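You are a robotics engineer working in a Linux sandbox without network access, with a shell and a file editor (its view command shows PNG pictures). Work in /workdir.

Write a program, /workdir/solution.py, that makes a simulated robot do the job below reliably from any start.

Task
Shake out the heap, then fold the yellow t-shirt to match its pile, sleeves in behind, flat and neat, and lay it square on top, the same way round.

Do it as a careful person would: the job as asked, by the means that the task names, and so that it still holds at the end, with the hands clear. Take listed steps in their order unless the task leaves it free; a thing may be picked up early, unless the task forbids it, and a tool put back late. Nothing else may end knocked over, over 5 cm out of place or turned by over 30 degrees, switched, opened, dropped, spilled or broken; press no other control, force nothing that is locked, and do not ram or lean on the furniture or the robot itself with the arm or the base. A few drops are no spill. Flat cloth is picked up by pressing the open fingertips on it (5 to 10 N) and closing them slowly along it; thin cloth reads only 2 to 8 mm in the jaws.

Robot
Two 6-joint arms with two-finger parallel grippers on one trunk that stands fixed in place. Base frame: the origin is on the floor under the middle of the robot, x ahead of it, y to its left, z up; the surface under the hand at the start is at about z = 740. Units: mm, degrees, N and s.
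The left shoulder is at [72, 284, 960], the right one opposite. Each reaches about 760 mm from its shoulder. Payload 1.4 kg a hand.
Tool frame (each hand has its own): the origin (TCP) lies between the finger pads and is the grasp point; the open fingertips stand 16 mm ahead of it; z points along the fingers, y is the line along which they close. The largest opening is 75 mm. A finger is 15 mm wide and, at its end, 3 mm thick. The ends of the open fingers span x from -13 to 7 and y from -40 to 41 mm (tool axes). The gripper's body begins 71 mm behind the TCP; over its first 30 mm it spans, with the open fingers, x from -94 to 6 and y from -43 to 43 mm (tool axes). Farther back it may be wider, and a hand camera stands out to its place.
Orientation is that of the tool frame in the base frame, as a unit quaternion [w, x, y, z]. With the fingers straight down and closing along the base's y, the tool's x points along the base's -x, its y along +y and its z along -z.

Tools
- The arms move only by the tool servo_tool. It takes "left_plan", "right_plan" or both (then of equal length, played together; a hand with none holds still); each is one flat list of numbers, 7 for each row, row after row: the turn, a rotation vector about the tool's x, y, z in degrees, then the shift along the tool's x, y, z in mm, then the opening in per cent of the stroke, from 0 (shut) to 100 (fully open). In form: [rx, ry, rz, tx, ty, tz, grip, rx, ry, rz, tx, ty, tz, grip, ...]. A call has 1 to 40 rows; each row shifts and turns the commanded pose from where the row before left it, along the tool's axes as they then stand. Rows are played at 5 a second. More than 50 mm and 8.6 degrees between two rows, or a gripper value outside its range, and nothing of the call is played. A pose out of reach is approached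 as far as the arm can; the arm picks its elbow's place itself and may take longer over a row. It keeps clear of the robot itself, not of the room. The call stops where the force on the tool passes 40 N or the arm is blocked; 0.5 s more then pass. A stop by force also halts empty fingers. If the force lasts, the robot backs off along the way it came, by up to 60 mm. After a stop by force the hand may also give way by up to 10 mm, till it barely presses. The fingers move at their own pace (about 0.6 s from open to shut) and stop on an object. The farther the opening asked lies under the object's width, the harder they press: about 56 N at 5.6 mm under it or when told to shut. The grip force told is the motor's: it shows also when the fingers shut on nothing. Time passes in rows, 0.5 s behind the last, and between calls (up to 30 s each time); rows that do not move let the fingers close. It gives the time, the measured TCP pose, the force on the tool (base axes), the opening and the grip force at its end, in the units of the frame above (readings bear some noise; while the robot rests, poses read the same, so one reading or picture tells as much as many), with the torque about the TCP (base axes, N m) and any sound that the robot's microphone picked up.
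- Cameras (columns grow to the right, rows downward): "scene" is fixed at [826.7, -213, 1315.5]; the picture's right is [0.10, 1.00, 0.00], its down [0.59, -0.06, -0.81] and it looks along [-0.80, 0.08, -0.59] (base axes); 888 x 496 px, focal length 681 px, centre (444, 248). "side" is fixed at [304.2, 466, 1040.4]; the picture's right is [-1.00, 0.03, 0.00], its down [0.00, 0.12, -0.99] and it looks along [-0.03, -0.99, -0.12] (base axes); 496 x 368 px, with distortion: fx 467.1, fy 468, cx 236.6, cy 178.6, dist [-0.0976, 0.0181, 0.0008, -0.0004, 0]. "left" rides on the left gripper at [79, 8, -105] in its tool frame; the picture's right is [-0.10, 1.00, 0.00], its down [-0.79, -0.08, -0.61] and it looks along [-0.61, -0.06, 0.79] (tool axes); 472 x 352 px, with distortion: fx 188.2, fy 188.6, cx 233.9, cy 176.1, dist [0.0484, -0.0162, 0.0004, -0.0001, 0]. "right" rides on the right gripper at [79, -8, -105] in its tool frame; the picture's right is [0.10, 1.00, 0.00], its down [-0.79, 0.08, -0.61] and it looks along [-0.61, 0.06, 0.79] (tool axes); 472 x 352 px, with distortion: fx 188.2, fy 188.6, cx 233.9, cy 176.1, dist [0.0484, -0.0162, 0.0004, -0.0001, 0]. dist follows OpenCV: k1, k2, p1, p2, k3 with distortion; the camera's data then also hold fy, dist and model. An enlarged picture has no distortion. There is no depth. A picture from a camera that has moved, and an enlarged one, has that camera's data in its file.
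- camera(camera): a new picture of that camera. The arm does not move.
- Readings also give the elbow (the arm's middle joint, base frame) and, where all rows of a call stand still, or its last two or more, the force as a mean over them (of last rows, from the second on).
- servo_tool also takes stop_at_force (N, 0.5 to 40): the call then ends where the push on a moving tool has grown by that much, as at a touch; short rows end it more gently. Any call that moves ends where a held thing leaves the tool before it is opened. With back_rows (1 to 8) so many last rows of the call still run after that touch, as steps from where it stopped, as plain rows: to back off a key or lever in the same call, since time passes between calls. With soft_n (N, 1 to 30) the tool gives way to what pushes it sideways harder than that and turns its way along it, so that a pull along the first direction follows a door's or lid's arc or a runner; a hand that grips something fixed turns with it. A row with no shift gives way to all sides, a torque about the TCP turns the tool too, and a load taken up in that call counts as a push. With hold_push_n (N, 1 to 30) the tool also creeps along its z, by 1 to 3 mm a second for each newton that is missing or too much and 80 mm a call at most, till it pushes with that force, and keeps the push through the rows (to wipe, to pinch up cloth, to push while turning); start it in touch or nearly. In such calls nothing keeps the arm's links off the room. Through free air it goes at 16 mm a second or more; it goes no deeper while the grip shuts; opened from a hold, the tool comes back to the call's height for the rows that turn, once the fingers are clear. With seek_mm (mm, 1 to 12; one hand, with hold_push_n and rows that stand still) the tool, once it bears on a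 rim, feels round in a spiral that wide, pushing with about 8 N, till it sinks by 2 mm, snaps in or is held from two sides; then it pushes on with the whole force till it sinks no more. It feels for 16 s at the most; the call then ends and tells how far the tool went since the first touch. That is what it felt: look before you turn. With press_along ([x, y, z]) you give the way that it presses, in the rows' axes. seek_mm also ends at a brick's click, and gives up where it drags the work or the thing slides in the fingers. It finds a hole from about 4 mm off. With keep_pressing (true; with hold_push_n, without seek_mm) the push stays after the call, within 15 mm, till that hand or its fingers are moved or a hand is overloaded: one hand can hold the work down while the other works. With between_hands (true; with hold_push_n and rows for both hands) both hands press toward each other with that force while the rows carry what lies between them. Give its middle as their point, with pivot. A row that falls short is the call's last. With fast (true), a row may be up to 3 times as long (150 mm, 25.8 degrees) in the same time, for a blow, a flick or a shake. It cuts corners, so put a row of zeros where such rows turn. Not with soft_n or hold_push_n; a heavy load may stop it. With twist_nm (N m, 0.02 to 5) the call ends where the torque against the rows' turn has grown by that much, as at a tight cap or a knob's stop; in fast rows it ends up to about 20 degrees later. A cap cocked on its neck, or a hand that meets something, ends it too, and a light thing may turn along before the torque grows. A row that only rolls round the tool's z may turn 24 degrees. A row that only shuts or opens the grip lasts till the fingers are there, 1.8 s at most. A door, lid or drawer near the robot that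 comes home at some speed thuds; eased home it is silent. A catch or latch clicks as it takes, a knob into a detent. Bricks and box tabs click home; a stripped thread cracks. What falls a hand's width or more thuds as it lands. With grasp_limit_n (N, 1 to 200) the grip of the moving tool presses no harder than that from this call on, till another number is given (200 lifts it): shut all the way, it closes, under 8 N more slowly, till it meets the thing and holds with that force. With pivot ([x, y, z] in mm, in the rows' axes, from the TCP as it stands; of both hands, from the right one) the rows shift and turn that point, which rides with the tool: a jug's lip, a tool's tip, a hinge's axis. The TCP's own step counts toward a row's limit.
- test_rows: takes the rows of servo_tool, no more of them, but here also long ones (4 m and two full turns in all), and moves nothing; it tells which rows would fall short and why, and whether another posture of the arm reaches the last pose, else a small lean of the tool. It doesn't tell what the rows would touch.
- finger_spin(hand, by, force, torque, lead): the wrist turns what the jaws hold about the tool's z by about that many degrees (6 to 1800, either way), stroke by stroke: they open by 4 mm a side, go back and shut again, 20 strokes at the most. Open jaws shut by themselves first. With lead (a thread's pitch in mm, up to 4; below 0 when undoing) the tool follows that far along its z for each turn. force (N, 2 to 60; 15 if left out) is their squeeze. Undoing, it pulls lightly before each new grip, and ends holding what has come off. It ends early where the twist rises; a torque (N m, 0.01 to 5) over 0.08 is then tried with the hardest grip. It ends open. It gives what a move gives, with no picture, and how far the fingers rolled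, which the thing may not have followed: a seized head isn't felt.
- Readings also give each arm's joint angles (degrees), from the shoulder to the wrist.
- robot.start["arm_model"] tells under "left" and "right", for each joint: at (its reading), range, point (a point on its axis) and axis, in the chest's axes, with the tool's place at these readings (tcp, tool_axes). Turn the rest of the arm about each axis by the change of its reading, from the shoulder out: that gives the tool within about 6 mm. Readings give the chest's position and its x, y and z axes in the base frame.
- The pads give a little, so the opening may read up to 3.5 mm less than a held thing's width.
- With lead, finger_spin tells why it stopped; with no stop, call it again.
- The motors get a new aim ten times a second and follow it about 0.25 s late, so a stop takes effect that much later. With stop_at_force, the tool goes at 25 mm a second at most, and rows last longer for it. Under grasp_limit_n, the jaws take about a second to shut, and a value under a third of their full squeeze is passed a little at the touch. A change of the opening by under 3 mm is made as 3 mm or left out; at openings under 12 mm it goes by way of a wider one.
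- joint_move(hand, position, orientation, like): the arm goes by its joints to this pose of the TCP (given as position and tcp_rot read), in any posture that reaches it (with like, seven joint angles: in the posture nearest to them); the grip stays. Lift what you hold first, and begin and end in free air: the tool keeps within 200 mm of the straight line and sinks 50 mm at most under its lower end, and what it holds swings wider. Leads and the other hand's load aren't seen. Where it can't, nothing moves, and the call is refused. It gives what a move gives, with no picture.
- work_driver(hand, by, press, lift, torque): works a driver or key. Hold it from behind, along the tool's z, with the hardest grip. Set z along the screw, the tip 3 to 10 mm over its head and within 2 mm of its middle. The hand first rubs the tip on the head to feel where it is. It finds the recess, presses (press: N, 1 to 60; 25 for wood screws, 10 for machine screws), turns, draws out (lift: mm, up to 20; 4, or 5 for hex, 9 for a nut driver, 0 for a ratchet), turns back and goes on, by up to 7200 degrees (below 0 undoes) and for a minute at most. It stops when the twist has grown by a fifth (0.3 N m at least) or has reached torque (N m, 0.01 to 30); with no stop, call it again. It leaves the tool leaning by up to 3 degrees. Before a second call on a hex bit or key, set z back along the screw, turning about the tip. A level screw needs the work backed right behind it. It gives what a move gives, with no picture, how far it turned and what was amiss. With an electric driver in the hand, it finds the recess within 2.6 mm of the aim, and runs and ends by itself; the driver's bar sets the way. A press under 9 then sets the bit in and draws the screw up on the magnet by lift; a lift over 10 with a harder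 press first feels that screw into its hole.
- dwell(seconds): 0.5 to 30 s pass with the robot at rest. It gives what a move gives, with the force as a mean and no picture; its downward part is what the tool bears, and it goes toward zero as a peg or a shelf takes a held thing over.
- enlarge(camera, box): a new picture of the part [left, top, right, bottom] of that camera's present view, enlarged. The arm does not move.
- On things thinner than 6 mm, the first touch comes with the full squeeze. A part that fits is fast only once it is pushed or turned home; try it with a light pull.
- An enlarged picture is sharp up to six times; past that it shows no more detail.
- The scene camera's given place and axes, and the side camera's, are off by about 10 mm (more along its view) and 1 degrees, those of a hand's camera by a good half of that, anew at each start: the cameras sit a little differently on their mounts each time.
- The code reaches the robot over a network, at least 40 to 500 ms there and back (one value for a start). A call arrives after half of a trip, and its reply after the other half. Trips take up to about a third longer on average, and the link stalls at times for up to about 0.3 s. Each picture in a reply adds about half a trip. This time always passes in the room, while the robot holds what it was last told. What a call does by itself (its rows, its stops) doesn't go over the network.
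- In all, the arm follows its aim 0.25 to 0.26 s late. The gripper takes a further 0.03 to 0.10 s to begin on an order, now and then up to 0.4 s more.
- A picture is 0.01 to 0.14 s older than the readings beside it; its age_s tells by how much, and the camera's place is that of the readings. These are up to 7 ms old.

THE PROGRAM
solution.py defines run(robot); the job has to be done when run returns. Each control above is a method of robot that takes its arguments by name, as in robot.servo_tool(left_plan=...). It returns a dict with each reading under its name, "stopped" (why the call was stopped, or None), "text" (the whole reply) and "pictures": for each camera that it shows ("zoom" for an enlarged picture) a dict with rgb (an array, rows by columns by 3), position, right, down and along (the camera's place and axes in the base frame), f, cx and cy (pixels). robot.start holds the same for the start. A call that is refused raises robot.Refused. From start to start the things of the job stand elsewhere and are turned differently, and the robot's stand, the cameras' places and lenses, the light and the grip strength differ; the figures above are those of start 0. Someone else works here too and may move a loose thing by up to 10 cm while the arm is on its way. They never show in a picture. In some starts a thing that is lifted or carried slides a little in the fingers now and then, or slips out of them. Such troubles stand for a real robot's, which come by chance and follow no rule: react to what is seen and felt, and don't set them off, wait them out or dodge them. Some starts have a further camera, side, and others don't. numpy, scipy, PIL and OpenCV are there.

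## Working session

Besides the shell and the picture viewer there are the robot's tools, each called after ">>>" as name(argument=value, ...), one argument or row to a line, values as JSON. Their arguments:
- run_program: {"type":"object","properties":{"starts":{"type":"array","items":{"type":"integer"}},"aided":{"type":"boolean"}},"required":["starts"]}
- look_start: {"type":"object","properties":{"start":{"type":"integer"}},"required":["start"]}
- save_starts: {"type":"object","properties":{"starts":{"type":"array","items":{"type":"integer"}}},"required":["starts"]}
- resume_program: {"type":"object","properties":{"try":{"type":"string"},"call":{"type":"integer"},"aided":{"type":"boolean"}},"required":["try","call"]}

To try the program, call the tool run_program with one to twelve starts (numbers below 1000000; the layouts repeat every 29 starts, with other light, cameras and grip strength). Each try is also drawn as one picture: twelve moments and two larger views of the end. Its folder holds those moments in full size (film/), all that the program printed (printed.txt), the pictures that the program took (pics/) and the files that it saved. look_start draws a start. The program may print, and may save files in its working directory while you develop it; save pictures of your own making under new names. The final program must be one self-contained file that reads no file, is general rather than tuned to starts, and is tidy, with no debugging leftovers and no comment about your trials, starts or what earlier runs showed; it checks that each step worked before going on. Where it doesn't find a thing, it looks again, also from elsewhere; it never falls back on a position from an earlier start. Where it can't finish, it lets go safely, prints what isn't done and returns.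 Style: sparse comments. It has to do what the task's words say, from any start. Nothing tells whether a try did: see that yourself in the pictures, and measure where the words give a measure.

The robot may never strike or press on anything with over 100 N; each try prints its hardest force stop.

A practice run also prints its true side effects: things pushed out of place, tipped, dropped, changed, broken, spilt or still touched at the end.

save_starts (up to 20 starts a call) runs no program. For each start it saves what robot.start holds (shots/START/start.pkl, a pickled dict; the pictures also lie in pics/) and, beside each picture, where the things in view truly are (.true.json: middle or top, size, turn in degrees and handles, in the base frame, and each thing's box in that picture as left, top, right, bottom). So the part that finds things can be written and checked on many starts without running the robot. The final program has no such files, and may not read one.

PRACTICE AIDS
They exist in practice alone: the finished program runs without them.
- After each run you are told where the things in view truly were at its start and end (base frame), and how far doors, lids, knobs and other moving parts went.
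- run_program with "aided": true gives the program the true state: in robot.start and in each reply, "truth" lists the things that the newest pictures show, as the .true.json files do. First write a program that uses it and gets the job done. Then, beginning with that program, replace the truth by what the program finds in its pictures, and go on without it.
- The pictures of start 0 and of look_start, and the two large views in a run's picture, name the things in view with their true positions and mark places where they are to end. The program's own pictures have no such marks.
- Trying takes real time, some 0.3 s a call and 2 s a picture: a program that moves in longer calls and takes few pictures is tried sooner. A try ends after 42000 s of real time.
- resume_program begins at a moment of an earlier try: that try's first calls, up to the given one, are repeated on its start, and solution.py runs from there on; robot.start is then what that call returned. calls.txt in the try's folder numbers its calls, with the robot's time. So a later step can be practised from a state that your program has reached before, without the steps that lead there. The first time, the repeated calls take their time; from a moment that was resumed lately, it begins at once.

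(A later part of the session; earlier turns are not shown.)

View /workdir/v/a.jpg

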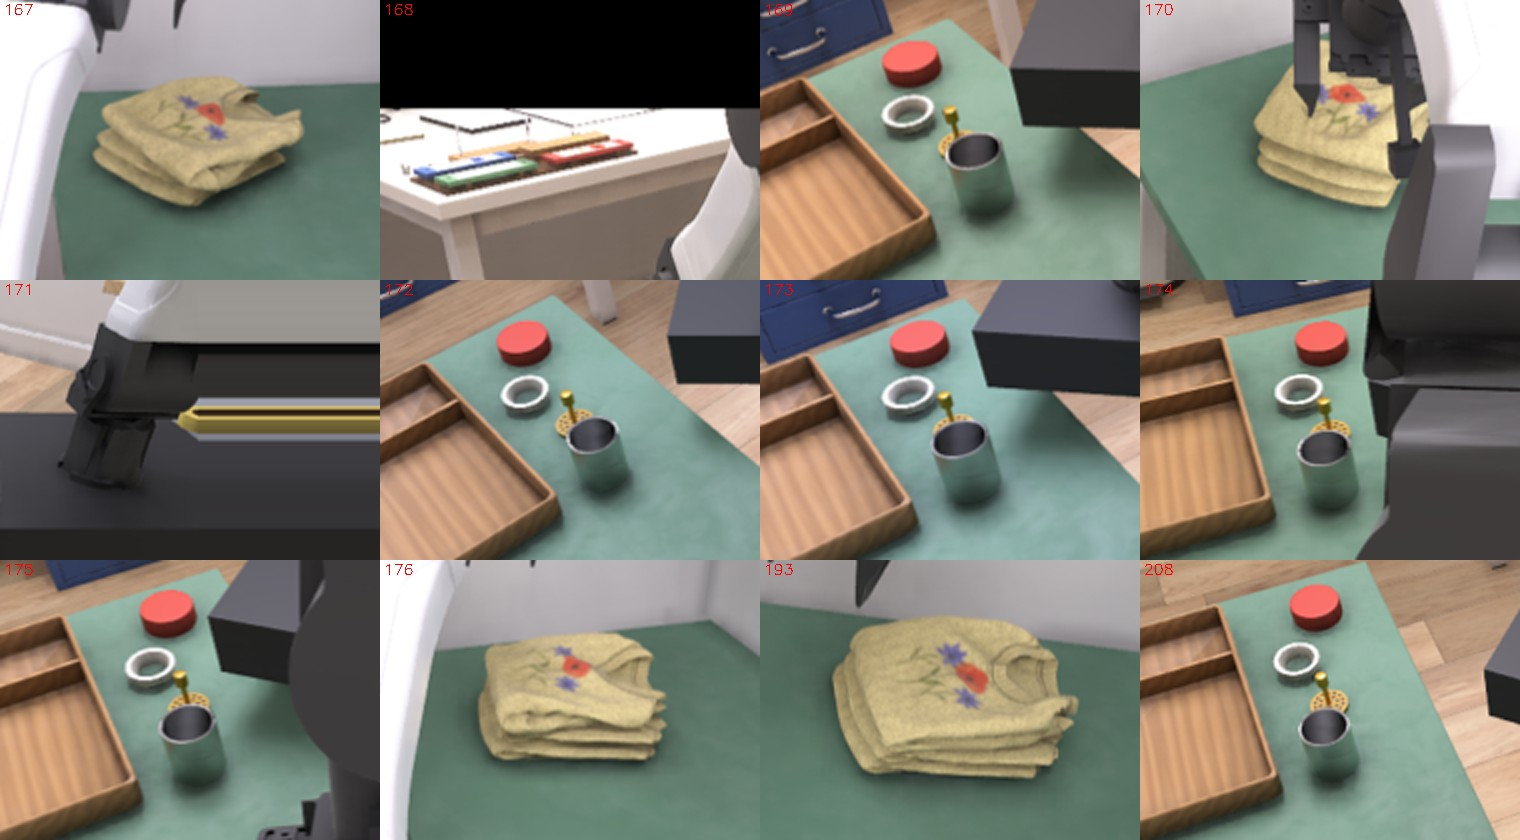

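```bash
cd /workdir/dev; cat offall.py; python3 offall.py '116_*' home pack stack end; ls ../runs/116_start173 ../runs/116_start173/film
```

```text
from off import *
# offall.py batch which...: which = pack, stack, end
ims=[]
for r in sorted(glob.glob('/workdir/runs/%s'%sys.argv[1]),key=lambda d:int(d.split('start')[1])):
    run=r.split('/')[-1]; PP=pairs(run); last=[n for n,h,f in pics(run) if h=='left'][-1]
    k=next((i for i,(n,V) in enumerate(PP) if n>last),len(PP)-1); txt=run
    for w in sys.argv[2:]:
        (n,V),z={'home':(PP[0],40),'pile':(PP[k-2],40),'pack':(PP[k-1],30),'stack':(PP[k],86),'end':(PP[-1],86)}[w]
        a=aimpoint(V); b=None
        try:
            b=measure(V,a,z,None,NONE); a=b.middle; txt+=' | %s %s %.0f %s %.2f'%(w,uv(b.middle).round(),(45-heading(b.collar))%360,b.size.round(),b.fill)
        except Failed as e: txt+=' | ?'
        if w in('home','pile'): continue
        c=uv(a); im,pt=tmosaic(V,int(c[0]-130),int(c[0]+130),int(c[1]-130),int(c[1]+130),1,740+z*.8)
        if b: cv2.polylines(im,[np.array([pt(b.place(i*b.size[0]/2,j*b.size[1]/2)) for i,j in((1,1),(1,-1),(-1,-1),(-1,1))])],True,(255,0,0))
        cv2.putText(im,'%s %s'%(run[9:],w),(3,14),0,.5,(255,0,0),1); ims.append(im[:259,:259])
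    print(txt,'pushes back',len(PP)-1-k)
sheet(ims,6,'a')
116_start167 | home [460. 517.] 55 [167. 197.] 0.95 | pack [ 66. 471.] 176 [176. 194.] 0.93 | stack [313. 441.] 174 [174. 185.] 0.93 | end [472. 500.] 57 [172. 199.] 0.89 pushes back 5
116_start168 | home [501. 533.] 90 [161. 192.] 0.93 | pack [ 67. 464.] 180 [181. 182.] 0.90 | stack [310. 468.] 166 [172. 177.] 0.97 | end [508. 541.] 95 [175. 188.] 0.92 pushes back 3
116_start169 | home [440. 548.] 99 [164. 193.] 0.94 | pack [ 78. 477.] 177 [182. 181.] 0.91 | stack [326. 474.] 169 [174. 183.] 0.96 | end [439. 530.] 106 [180. 179.] 0.94 pushes back 2
116_start170 | home [476. 614.] 54 [168. 199.] 0.94 | pack [ 67. 471.] 172 [183. 184.] 0.91 | stack [297. 465.] 162 [176. 177.] 0.95 | end [484. 592.] 48 [176. 198.] 0.93 pushes back 3
116_start171 | home [469. 613.] 81 [165. 195.] 0.94 | pack [ 67. 513.] 180 [184. 188.] 0.94 | stack [309. 518.] 172 [182. 176.] 0.96 | end [474. 617.] 82 [180. 188.] 0.93 pushes back 2
116_start172 | home [438. 561.] 72 [165. 197.] 0.94 | pack [ 51. 519.] 185 [184. 197.] 0.91 | stack [305. 551.] 168 [177. 185.] 0.96 | end [461. 560.] 82 [180. 194.] 0.91 pushes back 2
116_start173 | home [486. 504.] 93 [166. 195.] 0.94 | pack [ 67. 460.] 180 [173. 180.] 0.93 | stack [292. 471.] 169 [174. 182.] 0.92 | end [483. 483.] 96 [178. 191.] 0.90 pushes back 2
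116_start174 | home [467. 641.] 91 [169. 199.] 0.94 | pack [ 58. 463.] 182 [189. 190.] 0.91 | stack [285. 449.] 177 [179. 188.] 0.92 | end [471. 639.] 80 [177. 201.] 0.91 pushes back 4
116_start175 | home [484. 608.] 95 [161. 193.] 0.94 | pack [ 56. 471.] 186 [177. 188.] 0.91 | stack [292. 496.] 177 [167. 182.] 0.94 | end [479. 594.] 98 [162. 193.] 0.93 pushes back 3
116_start176 | home [368. 611.] 97 [159. 195.] 0.95 | pack [ 53. 502.] 185 [176. 179.] 0.93 | stack [299. 524.] 161 [179. 178.] 0.96 | end [378. 624.] 107 [185. 182.] 0.93 pushes back 2
116_start193 | home [378. 687.] 72 [163. 194.] 0.95 | pack [ 57. 531.] 184 [167. 187.] 0.93 | stack [302. 549.] 172 [166. 175.] 0.95 | end [405. 666.] 77 [165. 198.] 0.91 pushes back 4
116_start208 | home [455. 588.] 88 [163. 193.] 0.94 | pack [ 55. 548.] 186 [164. 189.] 0.97 | stack [308. 580.] 174 [174. 189.] 0.93 | end [460. 590.] 99 [174. 185.] 0.92 pushes back 2
../runs/116_start173:
calls.txt
film
film.png
pics
printed.txt
solution.py

../runs/116_start173/film:
00_0s.png
01_37s.png
02_86s.png
03_144s.png
04_201s.png
05_281s.png
06_391s.png
07_540s.png
08_702s.png
09_866s.png
10_1015s.png
11_1180s.png
```

View /workdir/v/a.jpg

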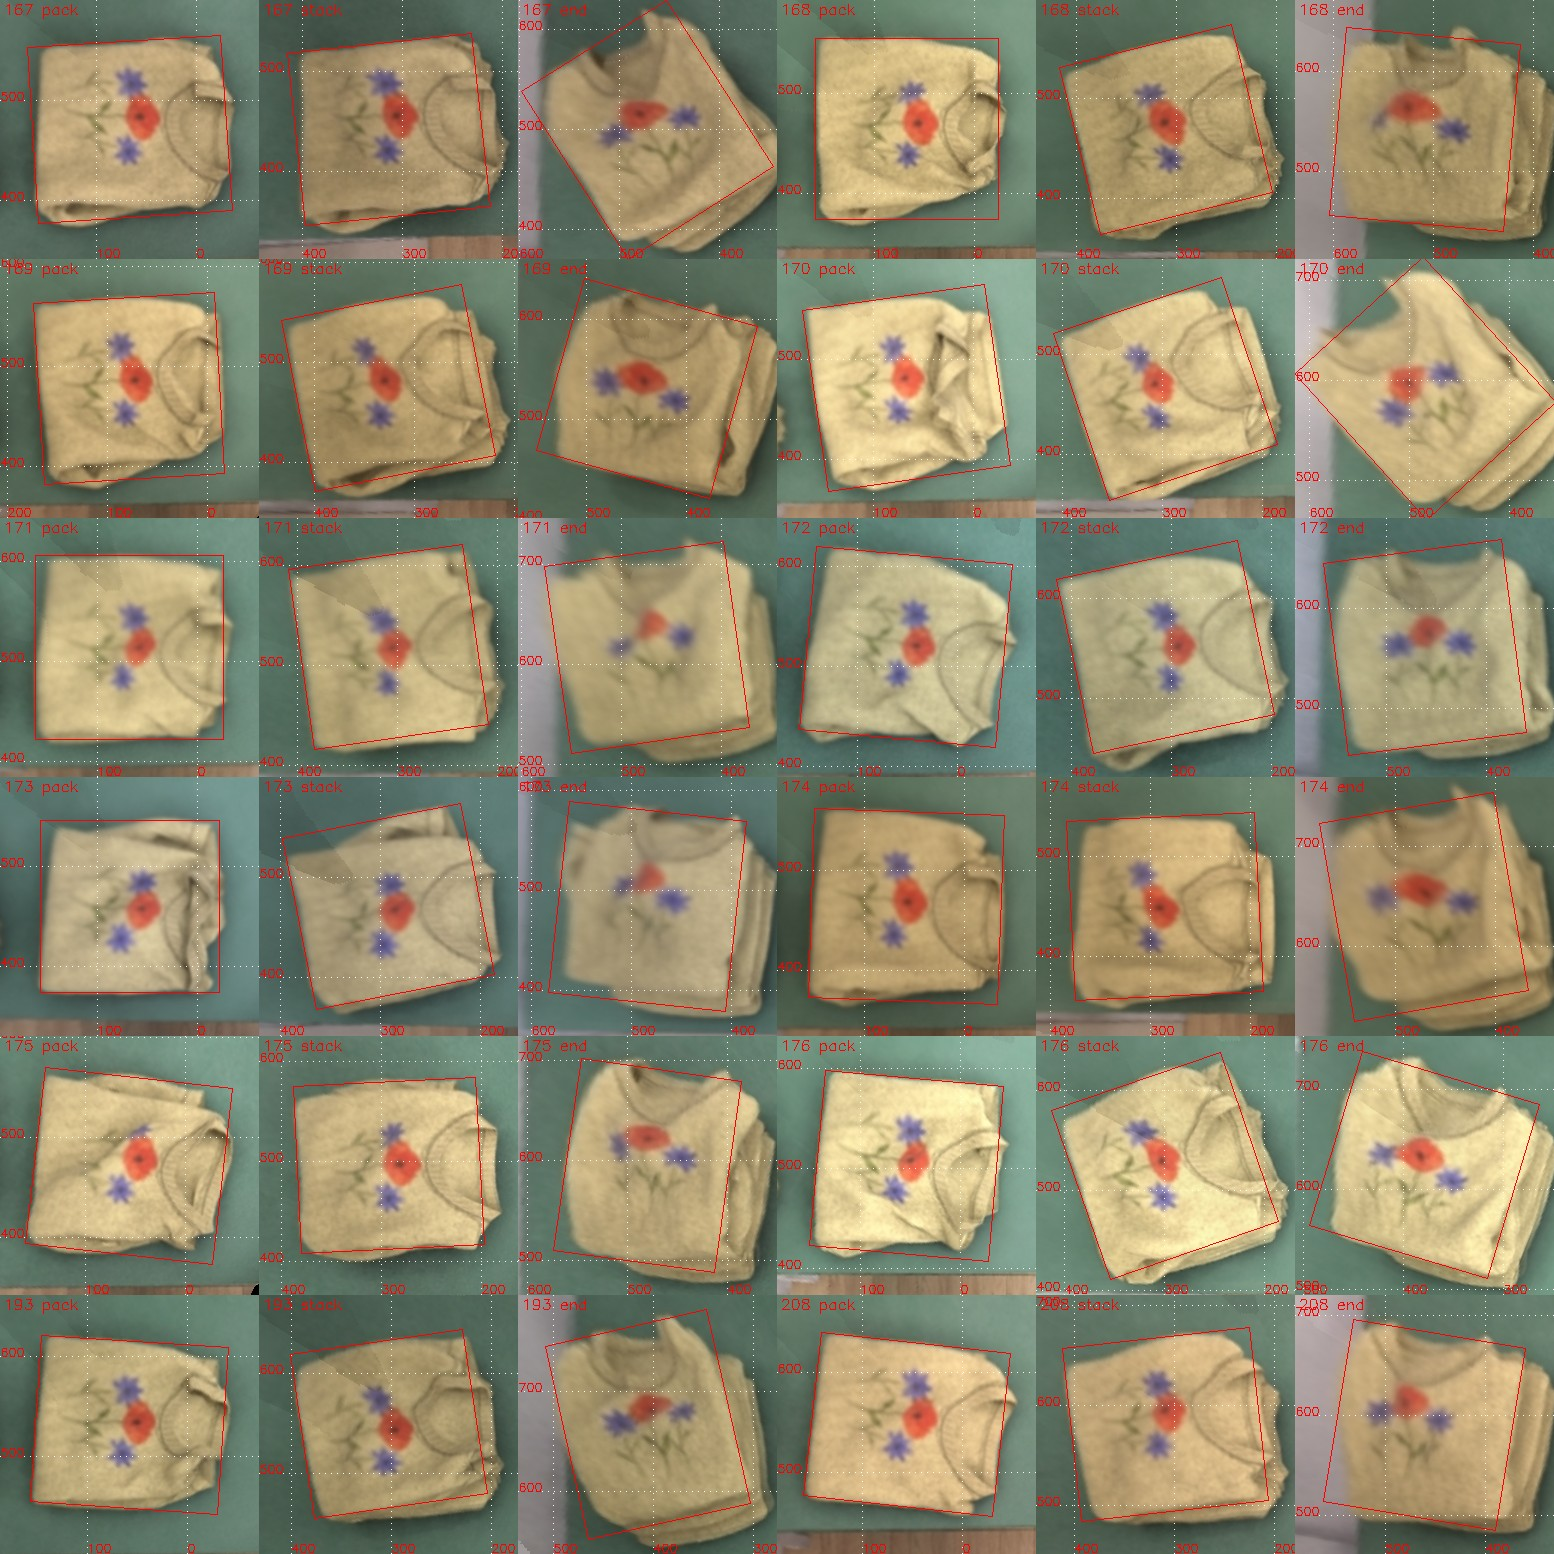

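View /workdir/runs/116_start173/film.png

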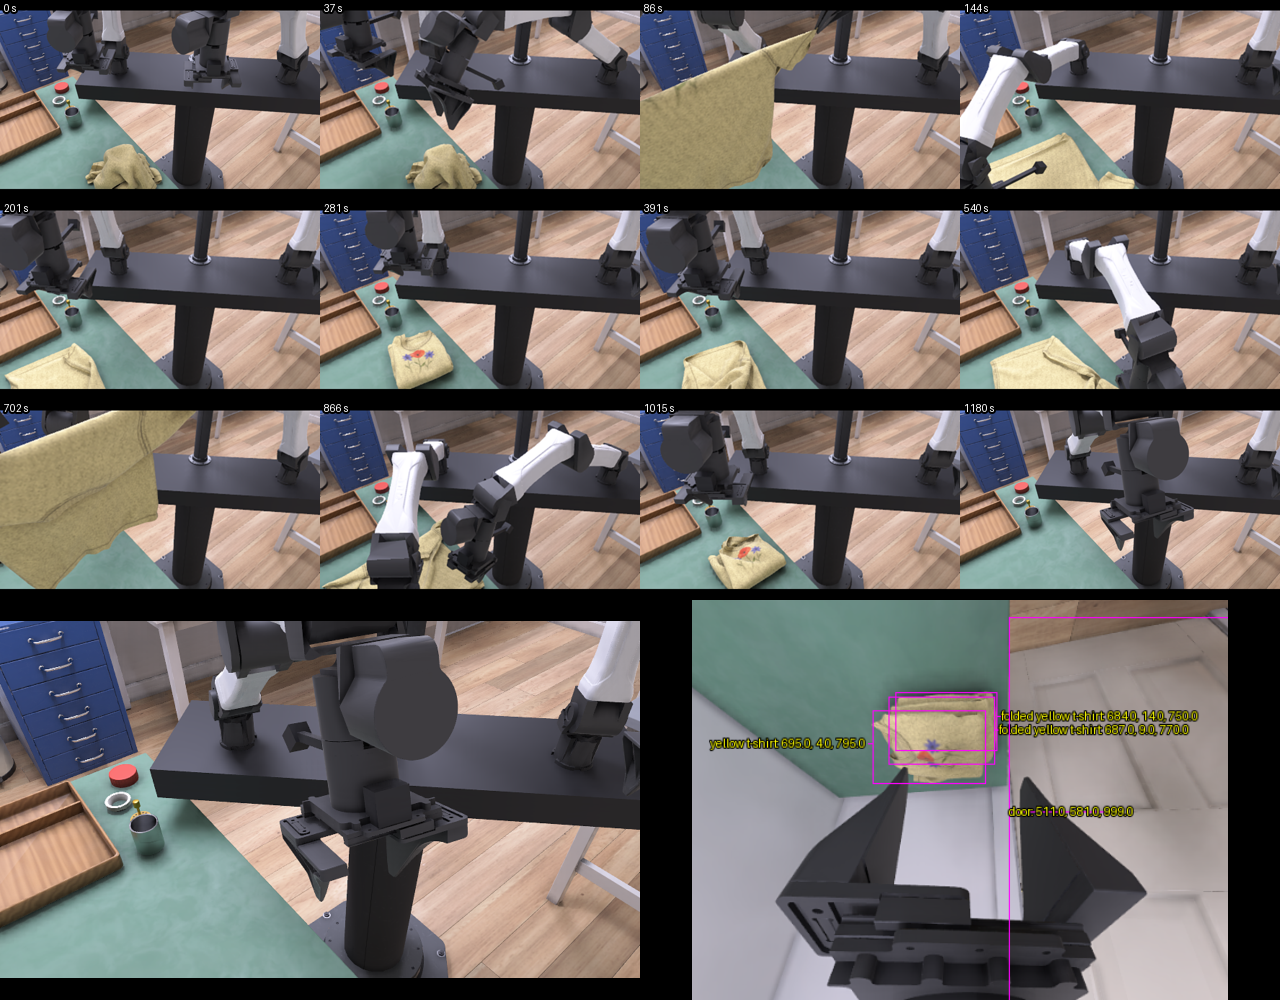

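```bash
cd /workdir/dev; cat p_job.py
```

```text
# ---------------------------------------------------------------- pushing a stack

GYRATION = 77.0
BALANCE = np.array([-10, 8, 0, -8])


def as_complex(xy):
    return xy[0] + 1j * xy[1]


def as_point(z):
    return np.stack([np.real(z), np.imag(z)], -1)


def pushed(middle, collar, size, side, lever, travel):
    """A stack pushed on one side, lever mm left of where it balances: its middle and collar, and the finger's place and way (all complex)."""
    turn = -travel * lever / GYRATION ** 2
    facing = collar * 1j ** side
    middle = middle + travel * np.sinc(turn / 2 / np.pi) * facing * np.exp(1j * (turn / 2 - lever / 370))
    facing = facing * np.exp(1j * turn)
    finger = 1j * (lever * (1 - travel / 700) + BALANCE[side]) - size[1 - side % 2] / 2 - 8 * (side % 2)
    return middle, collar * np.exp(1j * turn), middle + facing * finger, facing


def best_push(pile, goal, mm, degrees, margin):
    """What it costs to bring the pile near goal by at most two pushes, and the first of them; None if it is near enough."""
    pushes = np.array(list(itertools.product(range(4), range(-54, 55, 9), range(30, 230, 15)))).T

    def miss(middle, collar):
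        return (abs(middle - as_complex(goal.middle)) / mm) ** 2 + (np.angle(collar / as_complex(goal.collar), deg=True) / degrees) ** 2

    def outcomes(*place):
        cost = 0.7 + (pushes[2] / 250) ** 2
        for share in (0, 0.5, 1):
            middle, collar, finger, facing = pushed(*place, pile.size, *pushes[:2], share * pushes[2])
            out = finger - as_complex(BASE["right"])
            askew = abs(np.angle(facing / out, deg=True)) > np.interp(abs(out), [560, 700], [100, 45])
            cost = cost + 1e4 * (askew | (abs(out) > 718) | (share * sample(margin, as_point(middle)) < share * 58))
        return middle, collar, cost

    now = as_complex(pile.middle), as_complex(pile.collar)
    middle, collar, cost = outcomes(*now)
    allowed = np.nonzero(cost < 1e4)[0]
    *later, more = outcomes(middle[allowed, None], collar[allowed, None])
    totals = cost[allowed] + np.minimum(miss(middle, collar)[allowed], (more + miss(*later)).min(1))
    return min([(miss(*now), None), *zip(totals, pushes.T[allowed])], key=lambda plan: plan[0])


# ---------------------------------------------------------------- the job

OVER, PLUMP = 17.0, (21.0, -4.0)


class Job(Hands):
    home, stacked, chance = None, False, np.random.default_rng(0)

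    def spot(self, along, inset):
        return self.along * along + self.into * (self.edge + inset)

    def learn_bench(self):
        views = self.calibrate()
        self.note("views", "cal", views)
        top, raised = TopView(views), TopView(views, 30)
        surface = pieces(grown(grown(top.surely_table, -4), 4))[0]
        self.front = front_edge(surface)
        self.into, self.along, self.edge = self.front[:2], left_of(self.front[:2]), self.front[2]
        self.margin = -distances(inside(cv2.convexHull(outline(surface).astype(np.float32))[:, 0]))
        found = [m for m in pieces(raised.cloth, 9000) if (raised.yellow & m).sum() > 0.7 * m.sum()]
        if len(found) < 2:
            raise Failed("the heap and the pile were not both found")
        pile = max(found, key=lambda m: Box(m, self.into).fill + (raised.blue & m).sum() * 1e-3)
        heap = next(m for m in found if m is not pile)
        self.mask, self.middle = heap, GRID[heap].mean(0)
        clutter = ~top.table & (top.quality > 0.2) & (GRID @ self.into > self.edge + 50) & (GRID @ self.along < self.middle @ self.along)
        self.clutter = grown(grown(clutter & ~grown(heap, 45), -6), 6)
        self.find_pile(GRID[pile].mean(0), None)
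        self.home = self.pile

    def find(self, xy, height, collar, other):
        """Measures a folded stack near xy, looking again from elsewhere if it is not well in view."""
        for aside in (0, 0, 90, -180):
            xy = xy + aside * self.along
            try:
                views = self.inspect(xy)
                self.note("views", "find", views)
                box = measure(views, xy, height, collar, other)
            except Failed:
                continue
            self.note("box", box)
            cut_off = len(box.hidden) > 200
            if np.linalg.norm(box.middle - xy) < 70 and min(box.size) > 135 and not cut_off:
                return box
            xy = box.middle + 30 * unit(box.hidden.mean(0) - box.middle) if cut_off else box.middle
        raise Failed("the folded shirts are not to be seen")

    def find_pack(self, xy, collar):
        return self.find(xy, 22, collar, self.pile.mask)

    def map_shirt(self):
        top = TopView(self.views, 4)
        found = pieces(top.cloth & ~grown(self.clutter, 10) & ~grown(self.pile.mask, 14), 9000)
        if found:
            self.mask = min(found, key=lambda m: np.linalg.norm(GRID[m] - self.middle, axis=1).min())
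            self.middle, self.print_up = GRID[self.mask].mean(0), (top.red & self.mask).sum() > 40
            self.cloth = GRID[self.mask & (GRID @ self.into > self.edge + 6)]
        return bool(found)

    def look_at_shirt(self, xy=None):
        self.middle = self.middle if xy is None else xy
        for xy in (self.middle, self.spot(60, 150), self.spot(250, 200)):
            self.views = self.survey(xy)
            self.note("views", "shirt", self.views)
            if self.map_shirt():
                if self.mask.sum() * CELL ** 2 > 55000:
                    align(self.views, self.mask)
                    self.map_shirt()
                self.note("checkpoint")
                return
        raise Failed("the shirt is not to be seen")

    def release(self):
        """Puts down what the hands hold and clears them."""
        held = [h for h in BASE if self.grip[h] < 5 and self.holding(h) and self.target(h)[0][2] > TABLE + 170]
        with suppress(Failed):
            if held:
                self.put_down(held)
        with suppress(Failed):
            self.go(**{h: [(None, None, 60, 2)] for h in BASE})
        for clear in (lambda: self.rise(*BASE), self.clear_left, lambda: self.park("right"), self.clear_left):
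            with suppress(Failed):
                clear()

    def put_down(self, hands):
        self.take_line()
        for free in set(BASE) - set(hands):
            self.park(free)
            self.apart = 0
        rows = [self.line(self.spot(along, 140), height, self.into) for along, height in ((230, 470), (40, 170), (-30, 40))]
        self.go(speed=40, **{h: self.both(rows)[h] for h in hands})

    def attempt(self, step, *arguments):
        """Runs a step, and tells whether it went through; after a failure the hands are clear."""
        try:
            step(*arguments)
            return True
        except Failed as failure:
            self.note("FAILED", failure)
            self.release()
            return False

    # -- the pile

    def find_pile(self, xy, collar):
        self.pile = self.find(xy, self.level + 36 * self.stacked, collar if self.stacked else None, self.mask & (not self.stacked))

    def draw_pile(self, goal, within):
        for _ in range(3):
            if np.linalg.norm(self.pile.middle - goal) < within:
                return
            self.attempt(self.draw, self.pile.middle, goal)
            self.find_pile(goal, self.pile.collar)

    def push_pile(self, goal, mm, degrees):
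        for _ in range(6):
            push = best_push(self.pile, goal, mm, degrees, self.margin)[1]
            if push is None:
                return
            place = as_complex(self.pile.middle), as_complex(self.pile.collar)
            middle, collar, finger, facing = (as_point(z) for z in pushed(*place, self.home.size, *push[:2], np.linspace(0, push[2], 8)))
            self.note("push", push, uv(middle[-1]), 45 - heading(collar[-1]))
            self.attempt(self.shunt, list(zip(finger, facing)), 26 if self.stacked else 13)
            self.find_pile(middle[self.reached], collar[round(0.75 * self.reached)])

    def put_pile_back(self):
        """Pushes the pile home; where it has no room to turn on the way, it is drawn back first."""
        def effort(way):
            drawing = way.any() * (2 + np.linalg.norm(way) / 200 + abs(way @ self.pile.across) / 90)
            return drawing + best_push(self.pile.moved(self.pile.middle + way, 0), self.home, mm, degrees, self.margin)[0]

        ways = [-a * self.along - b * self.into for a in (0, 45, 70, 95, 120) for b in (0, 45, 90)]
        for mm, degrees, allowed in ((22, 14, 0.78), (19, 11, 0.84), (17, 9, 0.92)):
            self.note("checkpoint")
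            way = min((way for way in ways if not way.any() or (self.pile.middle + way) @ self.into > self.edge + 80), key=effort)
            self.note("way", uv(way), effort(way), effort(0 * way))
            self.draw_pile(self.pile.middle + way + 12 * unit(way), 50)
            self.push_pile(self.home, mm, degrees)
            if max(np.linalg.norm(self.pile.middle - self.home.middle) / 50, abs(self.pile.turn_to(self.home)) / 30) < allowed:
                return
        raise Failed("the pile is not back in its place")

    def make_room(self):
        """Pushes the pile along the table, as far as it can be fetched from, if it stands where the shirt has to lie."""
        for shift in np.arange(350 - (GRID[self.pile.mask] @ self.along).min(), 35, -10):
            goal = self.pile.middle + shift * self.along
            if np.linalg.norm(goal - BASE["right"][:2]) < 730 and sample(self.margin, goal[None])[0] > 72:
                return self.push_pile(self.pile.moved(goal, 0), 26, 40)

    # -- shaking out

    def first_free(self, inset, width, room):
        """How far along the table a line across it keeps that much room to the other things."""
        for along in range(-140, 100, 10):
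            if not sample(self.clutter, np.linspace(self.spot(along - room, inset), self.spot(along - room, inset + width), 40)).any():
                return along
        raise Failed("there is no room for the shirt")

    def lane(self):
        """The way of the held edge as the shirt is drawn out: between the pile and the other things, and within reach."""
        wide = np.interp(self.apart, [300, 380], [0, 1])
        along, inset, angle, length = -95 + 25 * wide, 190 - np.clip(self.edge - 340, 10, 65) * wide, 14 - 11 * wide, HEM[1] - 68 * wide
        limit, across = (GRID[self.pile.mask] @ self.along).min() + 15, toward(heading(self.into) - angle)
        first = max(self.first_free(inset - 150, 380, 94), min(along, limit - length - 25))
        for along, depth, spare in itertools.product(np.arange(first, 90, 15), [inset, inset + 18, *np.arange(inset - 20, 120, -20)], (65, 25)):
            end, back = self.spot(along, depth), left_of(across)
            run = np.clip(limit - along, length + 25, length + spare)
            steps = (run, length + 50), (run - 12, length - 50), (length * 0.6, length * 0.42), (50, 28), (0, 6), (-10, 60)
            rows = [self.line(end + back * short, height, across) for short, height in steps]
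            if all(lean_for("left", *row["left"][:2], self.front) is not None for row in rows[:-1]) and self.possible(**self.both(rows)):
                self.note("lane", uv(end), run, self.apart)
                self.middle = end + back * length / 2
                return rows[:-1]
        raise Failed("there is no room to lay the shirt out")

    def lift(self, over, height):
        """Raises what both hands hold; a left hand that stands under the right arm first draws back."""
        self.take_line()
        left, right = (self.target(h)[0] for h in BASE)
        self.apart, shift = max(self.apart, 190), np.r_[(over - (left + right)[:2] / 2) * 0.3, 140]
        low, halfway = (self.line(over - shift[:2], z, unit(self.into + unit((right - left)[:2]))) for z in (70, 280))
        straight = {"left": (left + shift, None, None), "right": (right + shift, None, None)}
        ways = [self.both([first, halfway, self.line(over, height, self.into)]) for first in (straight, low)]
        self.go(speed=55, **max(ways, key=lambda way: min(22, self.room(**way))))

    def shake_and_lay(self, step):
        """Lifts what both hands hold, stretches and shakes it, and draws it out over the table, away from the pile."""
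        over = self.spot(230, np.clip(555 - self.edge, 145, 200))
        self.lift(over, HEM[1] + 40)
        self.stretch(over, HEM[1] + 40, self.into, step)
        self.note("hung", *BASE)
        if not self.holding(*BASE):
            raise Failed("the shirt slipped out of the fingers")
        self.go(speed=140, turn=20, **self.both([self.line(over, HEM[1] + z, self.into) for z in (120, 25, 120, 25, 50)]))
        rows = self.lane()
        self.go(speed=25, **self.both(rows[:1]))
        self.go(speed=42, **self.both(rows[1:]))
        self.note("laid", *BASE)

    def leave_shirt(self):
        across = unit((self.position("right") - self.position("left"))[:2])
        self.let_go(left=np.interp(self.apart, [310, 380], [-0.9, 0]) * unit(left_of(across) + 0.5 * across), right=-0.9 * left_of(across))
        self.clear_left()

    def take_ends(self, way, depth=23, forward=0.0):
        left, right = extreme(self.cloth, -way - forward * self.into, depth), extreme(self.cloth, way, depth)
        self.pinch(left=Grip(left, toward(radial("left", left) + 90), 0, 25), right=Grip(right, way, 0, 45, -40))

    def change_hands(self):
        """Swings the right hand's end of the laid shirt round the left hand's; then each hand takes what the other held."""
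        pivot = self.spot(-30, 50)
        radius = min(self.apart - 25, (GRID[self.pile.mask] @ self.along).min() - 25)
        arc = [at(pivot + radius * toward(heading(self.along) - angle), height) for angle, height in ((72, 60), (50, 110), (28, 90), (12, 40), (4, 8))]
        path = [(p, (10, 0, self.target("right")[1][2]), None) for p in arc]
        self.go(speed=30, left=[(at(pivot, 8), self.upright("left", pivot, self.closing("left")), None)], right=path[:1])
        self.let_go(left=-0.5 * self.into)
        self.clear_left()
        self.go(speed=35, right=path[1:])
        self.let_go(right=-0.5 * self.into)
        self.look_at_shirt(self.spot(140, 150))
        self.take_ends(-self.along, 34, 0.35)

    def open_heap(self, way, turn):
        """Shakes the shirt out by its two ends along way; with turn, once more with the ends in the other hands."""
        self.take_ends(way)
        self.shake_and_lay(50)
        if turn:
            self.change_hands()
            self.shake_and_lay(50)
        self.let_go(left=np.zeros(2), right=-0.4 * self.along)
        self.clear_left()

    def print_faces(self, way):
        red = np.vstack([v.on_plane(np.argwhere((classes(v)[..., 2] > 0.5) & v.clear)[:, ::-1], 25) for v in self.views]) - self.middle
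        red = red[np.linalg.norm(red, axis=1) < 120]
        return len(red) > 15 and np.median(red @ way) > 0

    def take_corners(self, down):
        """Takes the two corners at the end that down points to."""
        far = -left_of(down)
        end = self.cloth[self.cloth @ down > (self.cloth @ down).max() - 130]
        near = from_rim(self.mask, from_rim(self.mask, extreme(end, down - far, 60), -far, 31), down, 17)
        self.pinch(left=Grip(near, down - 0.2 * far), right=Grip(extreme(end, down + far, 28), down + 0.35 * far, 11, 25, -20))

    def take_tips(self):
        """Takes the likeliest pair of tips that the hands reach; a little chance keeps a poor choice from repeating."""
        pairs = sorted(tip_pairs(self.mask, self.along), key=lambda pair: pair[0] + 0.8 * self.chance.random())
        for (_, tips), slant in itertools.product(pairs[:2 if self.middle @ self.into > self.edge + 170 else 4], (1.0, 0.5)):
            left, right = sorted(tips, key=lambda tip: tip @ (self.into - slant * self.along))
            first, second = cap(self.cloth, left, 46), cap(self.cloth, right, 36)
            turn = np.clip(1.3 * wrap(heading(right - left) - heading(self.into)), -45, 80)
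            with suppress(OutOfReach):
                return self.pinch(left=Grip(first, left - first, 0, 90), right=Grip(second, right - second, 11, 60, turn))
        raise OutOfReach("no two tips of the shirt are within reach")

    def lay_again(self, shape):
        """Lifts a heap by its two ends, an open shirt by the end that hung lowest, and a tangled one by two of its tips."""
        hem_first = shape.down @ self.along > 0.8 and shape.misfit(POINTS[:, 1] > 230) < 5
        neck_first = shape.down @ self.along < -0.8 and shape.error < 10 and shape.share > 0.8
        try:
            if shape.share < 0.3:
                return self.open_heap(unit(self.into - self.along), not self.print_faces(-self.along))
            if neck_first and self.print_up:
                return self.open_heap(shape.across, True)
            if hem_first or neck_first:
                self.take_corners(shape.down if hem_first else self.along)
            else:
                self.take_tips()
        except OutOfReach:
            way = self.spot(150, 120) - self.middle
            return self.slide(self.middle, self.middle + unit(way) * np.clip(np.linalg.norm(way), 50, 150), heading(way) + 90, 0)
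        self.shake_and_lay(20)
        self.leave_shirt()

    def flatten(self):
        """Lays the shirt out until it lies flat on its face, with its neck toward the pile."""
        for tries in range(24):
            self.look_at_shirt()
            shape = fit_shirt(self.mask, heading(self.along))
            sleeves = min(self.half_width(shape, sign, 60, 170) for sign in (1, -1))
            self.note("fit", shape.misfit(PART != "sleeve"), sleeves, shape.misfit(POINTS[:, 1] > 230), shape.share, self.print_up, uv(shape.neck), uv(shape.down * 100), shape.error)
            flat = shape.misfit(PART != "sleeve") < 6.5 + tries / 8 and shape.share > 0.88 and sleeves > 165
            if flat and not self.print_up and shape.down @ self.along < -0.8:
                return shape
            self.attempt(self.lay_again, shape)
        raise Failed("the shirt could not be laid out flat")

    # -- folding

    @property
    def crease(self):
        """How far from the shirt's middle a side is turned in; the fold comes out narrower where the arm reaches far."""
        return np.interp(self.edge, [400, 450], [80, 86])

    def half_width(self, shape, sign, top, bottom):
        """How far the cloth reaches out on one side, between two levels below the neck."""
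        across, down = (shape.local(GRID[self.mask]) * [sign, 1]).T
        return np.percentile([across[abs(down - level) < 5].max(initial=0) for level in range(top, bottom, 10)], 70)

    def fold_edge(self, shape, sign, xy, normal, line, arch, rise):
        """Takes the edge at xy and turns it over a line that far from the shirt's middle."""
        self.note("edge", uv(xy), shape.local(xy), line)
        across, down = shape.local(self.pinch(right=Grip(xy, normal, 11, 35, -35))["right"]) * [sign, 1]
        self.note("held at", across, down)
        self.turn_over(sign * shape.across, shape.place((sign * (2 * line - across), down - rise)) + self.shift["right"], arch)

    def drag(self, shape, way, turn, lead):
        """Slides the shirt by a point ahead of its middle and so far to one side that it also turns; gives its new place."""
        self.note("drag", uv(way), turn)
        before, length = self.middle, np.linalg.norm(way)
        per_mm = np.degrees(length / (135 ** 2 + lead ** 2))
        lever = np.clip(turn / per_mm, -90, 90) * abs(unit(way) @ shape.across)
        start = before + unit(way) * lead - left_of(unit(way)) * lever
        spin = rot(UP, lever * per_mm)[:2, :2]
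        self.attempt(self.slide, start, before + way + spin @ (start - before), heading(shape.down), lever * per_mm)
        self.look_at_shirt(before + way)
        return Shape(self.middle + spin @ (shape.neck - before), spin @ shape.down)

    def bring_to_front(self, shape, side):
        """Draws the shirt to the table's front edge, where both hands reach it; side is the one that still lies open."""
        limit = (GRID[self.pile.mask] @ self.along).min()
        least = self.first_free(20, 200, 30) + HEM[1] / 2
        most = max(least + 45, 115) - np.interp(self.edge, [380, 450], [0, 50])
        goal = self.spot(np.clip(limit - 225, least, most), 108)
        for _ in range(2):
            way = goal - shape.place((0, HEM[1] / 2))
            if np.linalg.norm(way) > 30:
                shape = refit(self.drag(shape, way, 0.75 * wrap(heading(-self.along) - heading(shape.down) - 3), 70), self.mask, [side])
        return shape

    def fold_side(self, shape, sign, line, first):
        """Turns one side in: first the corner of the hem, then the sleeve, which takes the rest along."""
        corners = 0
        for _ in range(6):
            outward, local = sign * shape.across, shape.local(GRID[self.mask]) * [sign, 1]
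            sleeve, skirt = (local[:, 0] > 135) & (local[:, 1] < 215), (local[:, 0] > 112) & (local[:, 1] > 320)
            overhang = self.edge + 14 - (GRID[self.mask][sleeve | skirt] @ self.into).min(initial=1e4)
            self.note("side", sign, sleeve.sum(), skirt.sum(), overhang, [self.half_width(shape, sign, a, a + 60) for a in (50, 140, 230, 320)], uv(shape.neck), uv(shape.down * 100))
            if overhang > 0:
                shape = refit(self.drag(shape, (overhang + 18) * self.into, 0, 80), self.mask, [sign, -sign] if first else [sign])
                continue
            if skirt.sum() >= 40 and corners < 3:
                corner = extreme(GRID[self.mask][local[:, 1] > 280], outward + 0.8 * shape.down, 28)
                self.attempt(self.fold_edge, shape, sign, corner, unit(outward + 0.25 * shape.down), self.crease - 1 - 7 * corners, 1.0, 18)
                corners += 1
            elif sleeve.sum() >= 60:
                normal = unit(outward - 0.17 * shape.down)
                self.attempt(self.fold_edge, shape, sign, extreme(GRID[self.mask][sleeve], normal, 28), normal, line, 0.8, 8)
            else:
                return shape
            self.look_at_shirt()
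            shape = refit(shape, self.mask, [-sign]) if first else shape
        raise Failed("a side of the shirt would not stay folded")

    def fold_in_half(self, strip):
        """Takes the strip by its shoulders and turns the collar end over onto the hem end."""
        down, far = -strip.collar, strip.across * np.sign(strip.across @ self.into)
        levels = self.cloth @ down
        top, hem = np.percentile(levels, [0.2, 99])
        shoulders, skirt = (np.percentile(self.cloth[abs(levels - level) < 20] @ far, [2, 98]) for level in (top + 60, hem - 60))
        left, right = (from_rim(self.mask, down * (top + 60) + far * side, -down, 13) for side in shoulders + [17, -9])
        held = self.pinch(left=Grip(left + 11 * down, -down, 0, 30, 30), right=Grip(right, far - down, 11, 30, 30))
        pull = down * np.clip((self.spot(max(-5, self.first_free(20, 200, 30) + 80), 100) @ down - hem), -135, 0)
        aside = dict(zip(BASE, (skirt - shoulders).mean() + np.array([-3, 4])))
        goals = {h: xy + self.shift[h] + pull + down * (top + hem + OVER - 2 * xy @ down) + far * aside[h] for h, xy in held.items()}
        self.note("half", hem - top, shoulders, skirt, uv(pull), *[(round(xy @ down - top), round(xy @ far)) for xy in held.values()])
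        self.turn_over_with_both(down, pull, goals)

    def fold_sides(self, shape):
        far = np.sign(shape.across @ self.into)
        shape = self.bring_to_front(self.fold_side(shape, -far, self.crease, True), far)
        shape = self.fold_side(shape, far, self.crease + np.clip(self.crease - self.half_width(shape, -far, 60, 200), -9, 9), False)
        self.note("box", Box(self.mask, -shape.down))
        return shape

    def matches(self, pack):
        """Whether the folded shirt is square, as large as those on the pile, and shows its print uncreased in the middle."""
        smooth = len(pack.red) > 0.7 * len(self.home.red) and len(pack.blue) > 0.7 * len(self.home.blue)
        centred = smooth and np.linalg.norm(pack.red.mean(0) - pack.middle) < 23
        self.note("pack", pack.fill, pack.size - self.home.size - PLUMP, len(pack.red) / len(self.home.red), len(pack.blue) / len(self.home.blue), uv(pack.red.mean(0) - pack.middle))
        return centred and pack.fill > 0.9 and np.abs(pack.size - self.home.size - PLUMP).max() < 19

    def fold(self):
        """Folds the shirt, and begins anew while it does not match the pile."""
        for rounds_left in (3, 2, 1, 0):
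            shape = self.flatten()
            with suppress(Failed):
                shape = self.fold_sides(shape)
                strip = Box(self.mask, shape.down)
                if rounds_left and (strip.fill < 0.92 or abs(strip.size[0] - self.home.size[0] - 6) > 26):
                    continue
                pack = self.halve(shape)
                if self.matches(pack) or not rounds_left:
                    return pack
        raise Failed("the shirt could not be folded")

    def halve(self, shape):
        for _ in range(3):
            strip = Box(self.mask, -shape.down)
            self.attempt(self.fold_in_half, strip)
            self.look_at_shirt(strip.middle - 90 * strip.collar)
            if Box(self.mask, strip.collar).size[1] < HEM[1] - 60:
                return self.find_pack(self.middle, -strip.collar)
        raise Failed("the shirt could not be folded in half")

    # -- stacking

    def draw_onto(self, pack, pile):
        """Takes the folded shirt by the ends of its fold and draws it up over the pile's collar edge, low so that it stays shut."""
        self.mask, self.cloth = pack.mask, GRID[pack.mask]
        pack = pack.moved(pack.place(0, max(0, 192 - pack.size[1]) / 2), 0)
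        stretch = pile.middle @ self.into - 500
        pile = pile.moved(pile.middle - (2.5 + 0.04 * stretch) * self.into - 0.08 * stretch * pile.collar, 0)
        near = pack.across * np.sign(pack.across @ -self.into)
        out = {"left": near, "right": -near}
        held = self.pinch(**{h: Grip(extreme(self.cloth, out[h] - pack.collar, 30) - 4 * out[h], 0.15 * out[h] - pack.collar, 10, 20) for h in BASE})
        local = {h: np.array([pack.across, pack.collar]) @ (held[h] + 5 * out[h] - pack.middle) for h in BASE}
        self.note("held at", local["left"], local["right"])
        rows, travel = [], np.linalg.norm(pile.middle - pack.middle)
        for short, height in ((travel - 12, 10), (215, 53), (160, 74), (110, 88), (60, 92), (24, 66), (4, 32), (-5, 14)):
            box = pack.between(pile, min(1.0, (travel - short) / (travel - 100)))
            box.middle = box.middle + (short - (box.middle - pile.middle) @ pile.collar) * pile.collar
            rows.append(self.pair({h: at(box.place(*local[h]) + self.shift[h], self.level + height) for h in BASE}, pack.turn_to(box)))
        self.go(speed=13, **self.both(rows))
        self.stacked, self.level = True, self.level + 10
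        self.note("laid", *BASE)
        self.let_go(**{h: unit(0.4 * out[h] - pile.collar) for h in BASE})
        self.clear_left()

    def beside(self, pack):
        xy = pack.middle - 240 * pack.collar
        xy += self.into * min(max(0, self.edge + 100 - xy @ self.into), 770 - np.linalg.norm(xy - BASE["left"][:2]))
        return xy + self.along * (240 - (pack.middle - xy) @ pack.collar)

    def stack(self, pack):
        """Both hands are needed to move the folded shirt, so the pile is brought to where both reach."""
        before = self.pile
        self.find_pile(before.middle, before.collar)
        if np.linalg.norm(self.pile.middle - before.middle) > 30:
            self.home = self.home.moved(self.home.middle + self.pile.middle - before.middle, before.turn_to(self.pile))
        self.draw_pile(self.spot(self.beside(pack) @ self.along + 45, 105), 45)
        turn = heading(pack.middle - self.beside(pack)) - heading(pack.collar)
        self.push_pile(pack.moved(self.beside(pack) + 100 * (self.along + self.into), turn), 130, 12)
        for _ in range(3):
            pack = self.find_pack(pack.middle, pack.collar)
            self.draw_pile(self.beside(pack), 28)
            self.note("checkpoint")
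            pack = self.find_pack(pack.middle, pack.collar)
            if max(pack.size) < 250 and np.linalg.norm(pack.middle - self.pile.middle) > 150:
                self.attempt(self.draw_onto, pack, self.pile)
            self.find_pile(self.pile.middle, self.pile.collar)
            if self.stacked:
                break
        if not self.stacked or (self.pile.size - self.home.size - PLUMP).max() > 35:
            raise Failed("the folded shirt does not lie square on its pile")

    def fold_and_stack(self):
        self.learn_bench()
        self.make_room()
        self.stack(self.fold())

    def work(self):
        for step in (self.fold_and_stack, self.put_pile_back):
            try:
                step()
            except Exception as failure:
                self.note("GAVE UP", failure)
                print("Not done:", failure)
                self.release()
            if self.home is None:
                return


def run(robot):
    Job(robot).work()
```

```bash
cd /workdir/dev; cat off.py | head -40; cat > ends.py <<'E'
import sys,glob,cv2,numpy as np
ims=[]
for r in sorted(glob.glob('/workdir/runs/%s'%sys.argv[1]),key=lambda d:int(d.split('start')[1])):
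    im=cv2.imread(r+'/film.png')[600:]
    for half in (im[:,:640],im[:,640:]):
        m=((half[...,0]>230)&(half[...,1]<40)&(half[...,2]>230))
        hsv=cv2.cvtColor(half,cv2.COLOR_BGR2HSV); y=((hsv[...,0]>17)&(hsv[...,0]<35)&(hsv[...,1]>50)&(hsv[...,1]<160)&(hsv[...,2]>90))
        y&=cv2.dilate(m.astype(np.uint8),np.ones((25,25),np.uint8))>0
        y=cv2.morphologyEx(y.astype(np.uint8),cv2.MORPH_CLOSE,np.ones((7,7),np.uint8))
        n,lab,st,c=cv2.connectedComponentsWithStats(y)
        if n<2 or st[1:,4].max()<900: continue
        c=c[1+st[1:,4].argmax()]
        o=cv2.resize(cv2.getRectSubPix(np.ascontiguousarray(half),(190,150),tuple(c)),None,fx=2,fy=2,interpolation=cv2.INTER_CUBIC)
        cv2.putText(o,r.split('start')[1],(3,14),0,.5,(0,0,255),1); ims.append(o)
while len(ims)%4: ims.append(ims[0]*0)
cv2.imwrite('/workdir/v/a.jpg',np.vstack([np.hstack(ims[i:i+4]) for i in range(0,len(ims),4)]))
E
python3 ends.py '116_*'
```

```text
from ld import *
import json
def pics(run):
    out=[]
    for f in sorted(glob.glob('/workdir/runs/%s/pics/*.json'%run),key=lambda f:int(f.split('/')[-1].split('_')[0])):
        n,h=f.split('/')[-1][:-5].split('_')[:2]
        if int(n)==0 or h not in BASE: continue
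        out.append((int(n),h,f))
    return out
def getview(f,h):
    j=json.load(open(f)); j['rgb']=cv2.imread(f[:-4]+'png')[...,::-1]
    return View(j,h)
def cals(run):
    c='/tmp/cal_%s.pkl'%run
    cal={h:Calibration(h) for h in BASE}
    if os.path.exists(c):
        for h,d in pickle.load(open(c,'rb')).items(): cal[h].__dict__.update(d)
    else:
        calibrate(cal,[getview(f,h) for n,h,f in pics(run)[:20]])
        pickle.dump({h:k.__dict__ for h,k in cal.items()},open(c,'wb'))
    return cal
def pairs(run):
    """inspect pairs: two right views, two numbers apart, at the same radius"""
    cal=cals(run); P=[p for p in pics(run)[20:] if p[1]=='right']; out=[]
    R=[np.linalg.norm(np.array(json.load(open(f))['position'][:2])-BASE['right'][:2]) for n,h,f in P]
    XY=[np.array(json.load(open(f))['position']) for n,h,f in P]
    for i in range(len(P)-1):
        if P[i+1][0]-P[i][0]<=3 and abs(R[i]-R[i+1])<8 and np.linalg.norm(XY[i]-XY[i+1])>25 and XY[i][2]>1050 and (not out or out[-1][0]!=P[i-1][0]):
            out.append((P[i][0],[cal['right'].correct(getview(f,h)) for n,h,f in P[i:i+2]]))
    return out
NONE=np.zeros(GRID.shape[:2],bool)
def aimpoint(V):
    c=(V[0].p+V[1].p)[:2]/2-BASE['right'][:2]
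    return BASE['right'][:2]+unit(c)*np.interp(np.linalg.norm(c)+82,[190,370,540],[270,460,790])
if __name__=='__main__':
    run=sys.argv[1]; PP=pairs(run); ims=[]
    for n,V in PP[:1]+PP[-int(sys.argv[2]):]:
        a=aimpoint(V); z=40 if n==PP[0][0] else float(sys.argv[3])
        try:
            b=measure(V,a,z,None,NONE); a=b.middle; print(n,uv(b.middle),'theta %.0f'%((45-heading(b.collar))%360),b.size,'%.2f'%b.fill)
```

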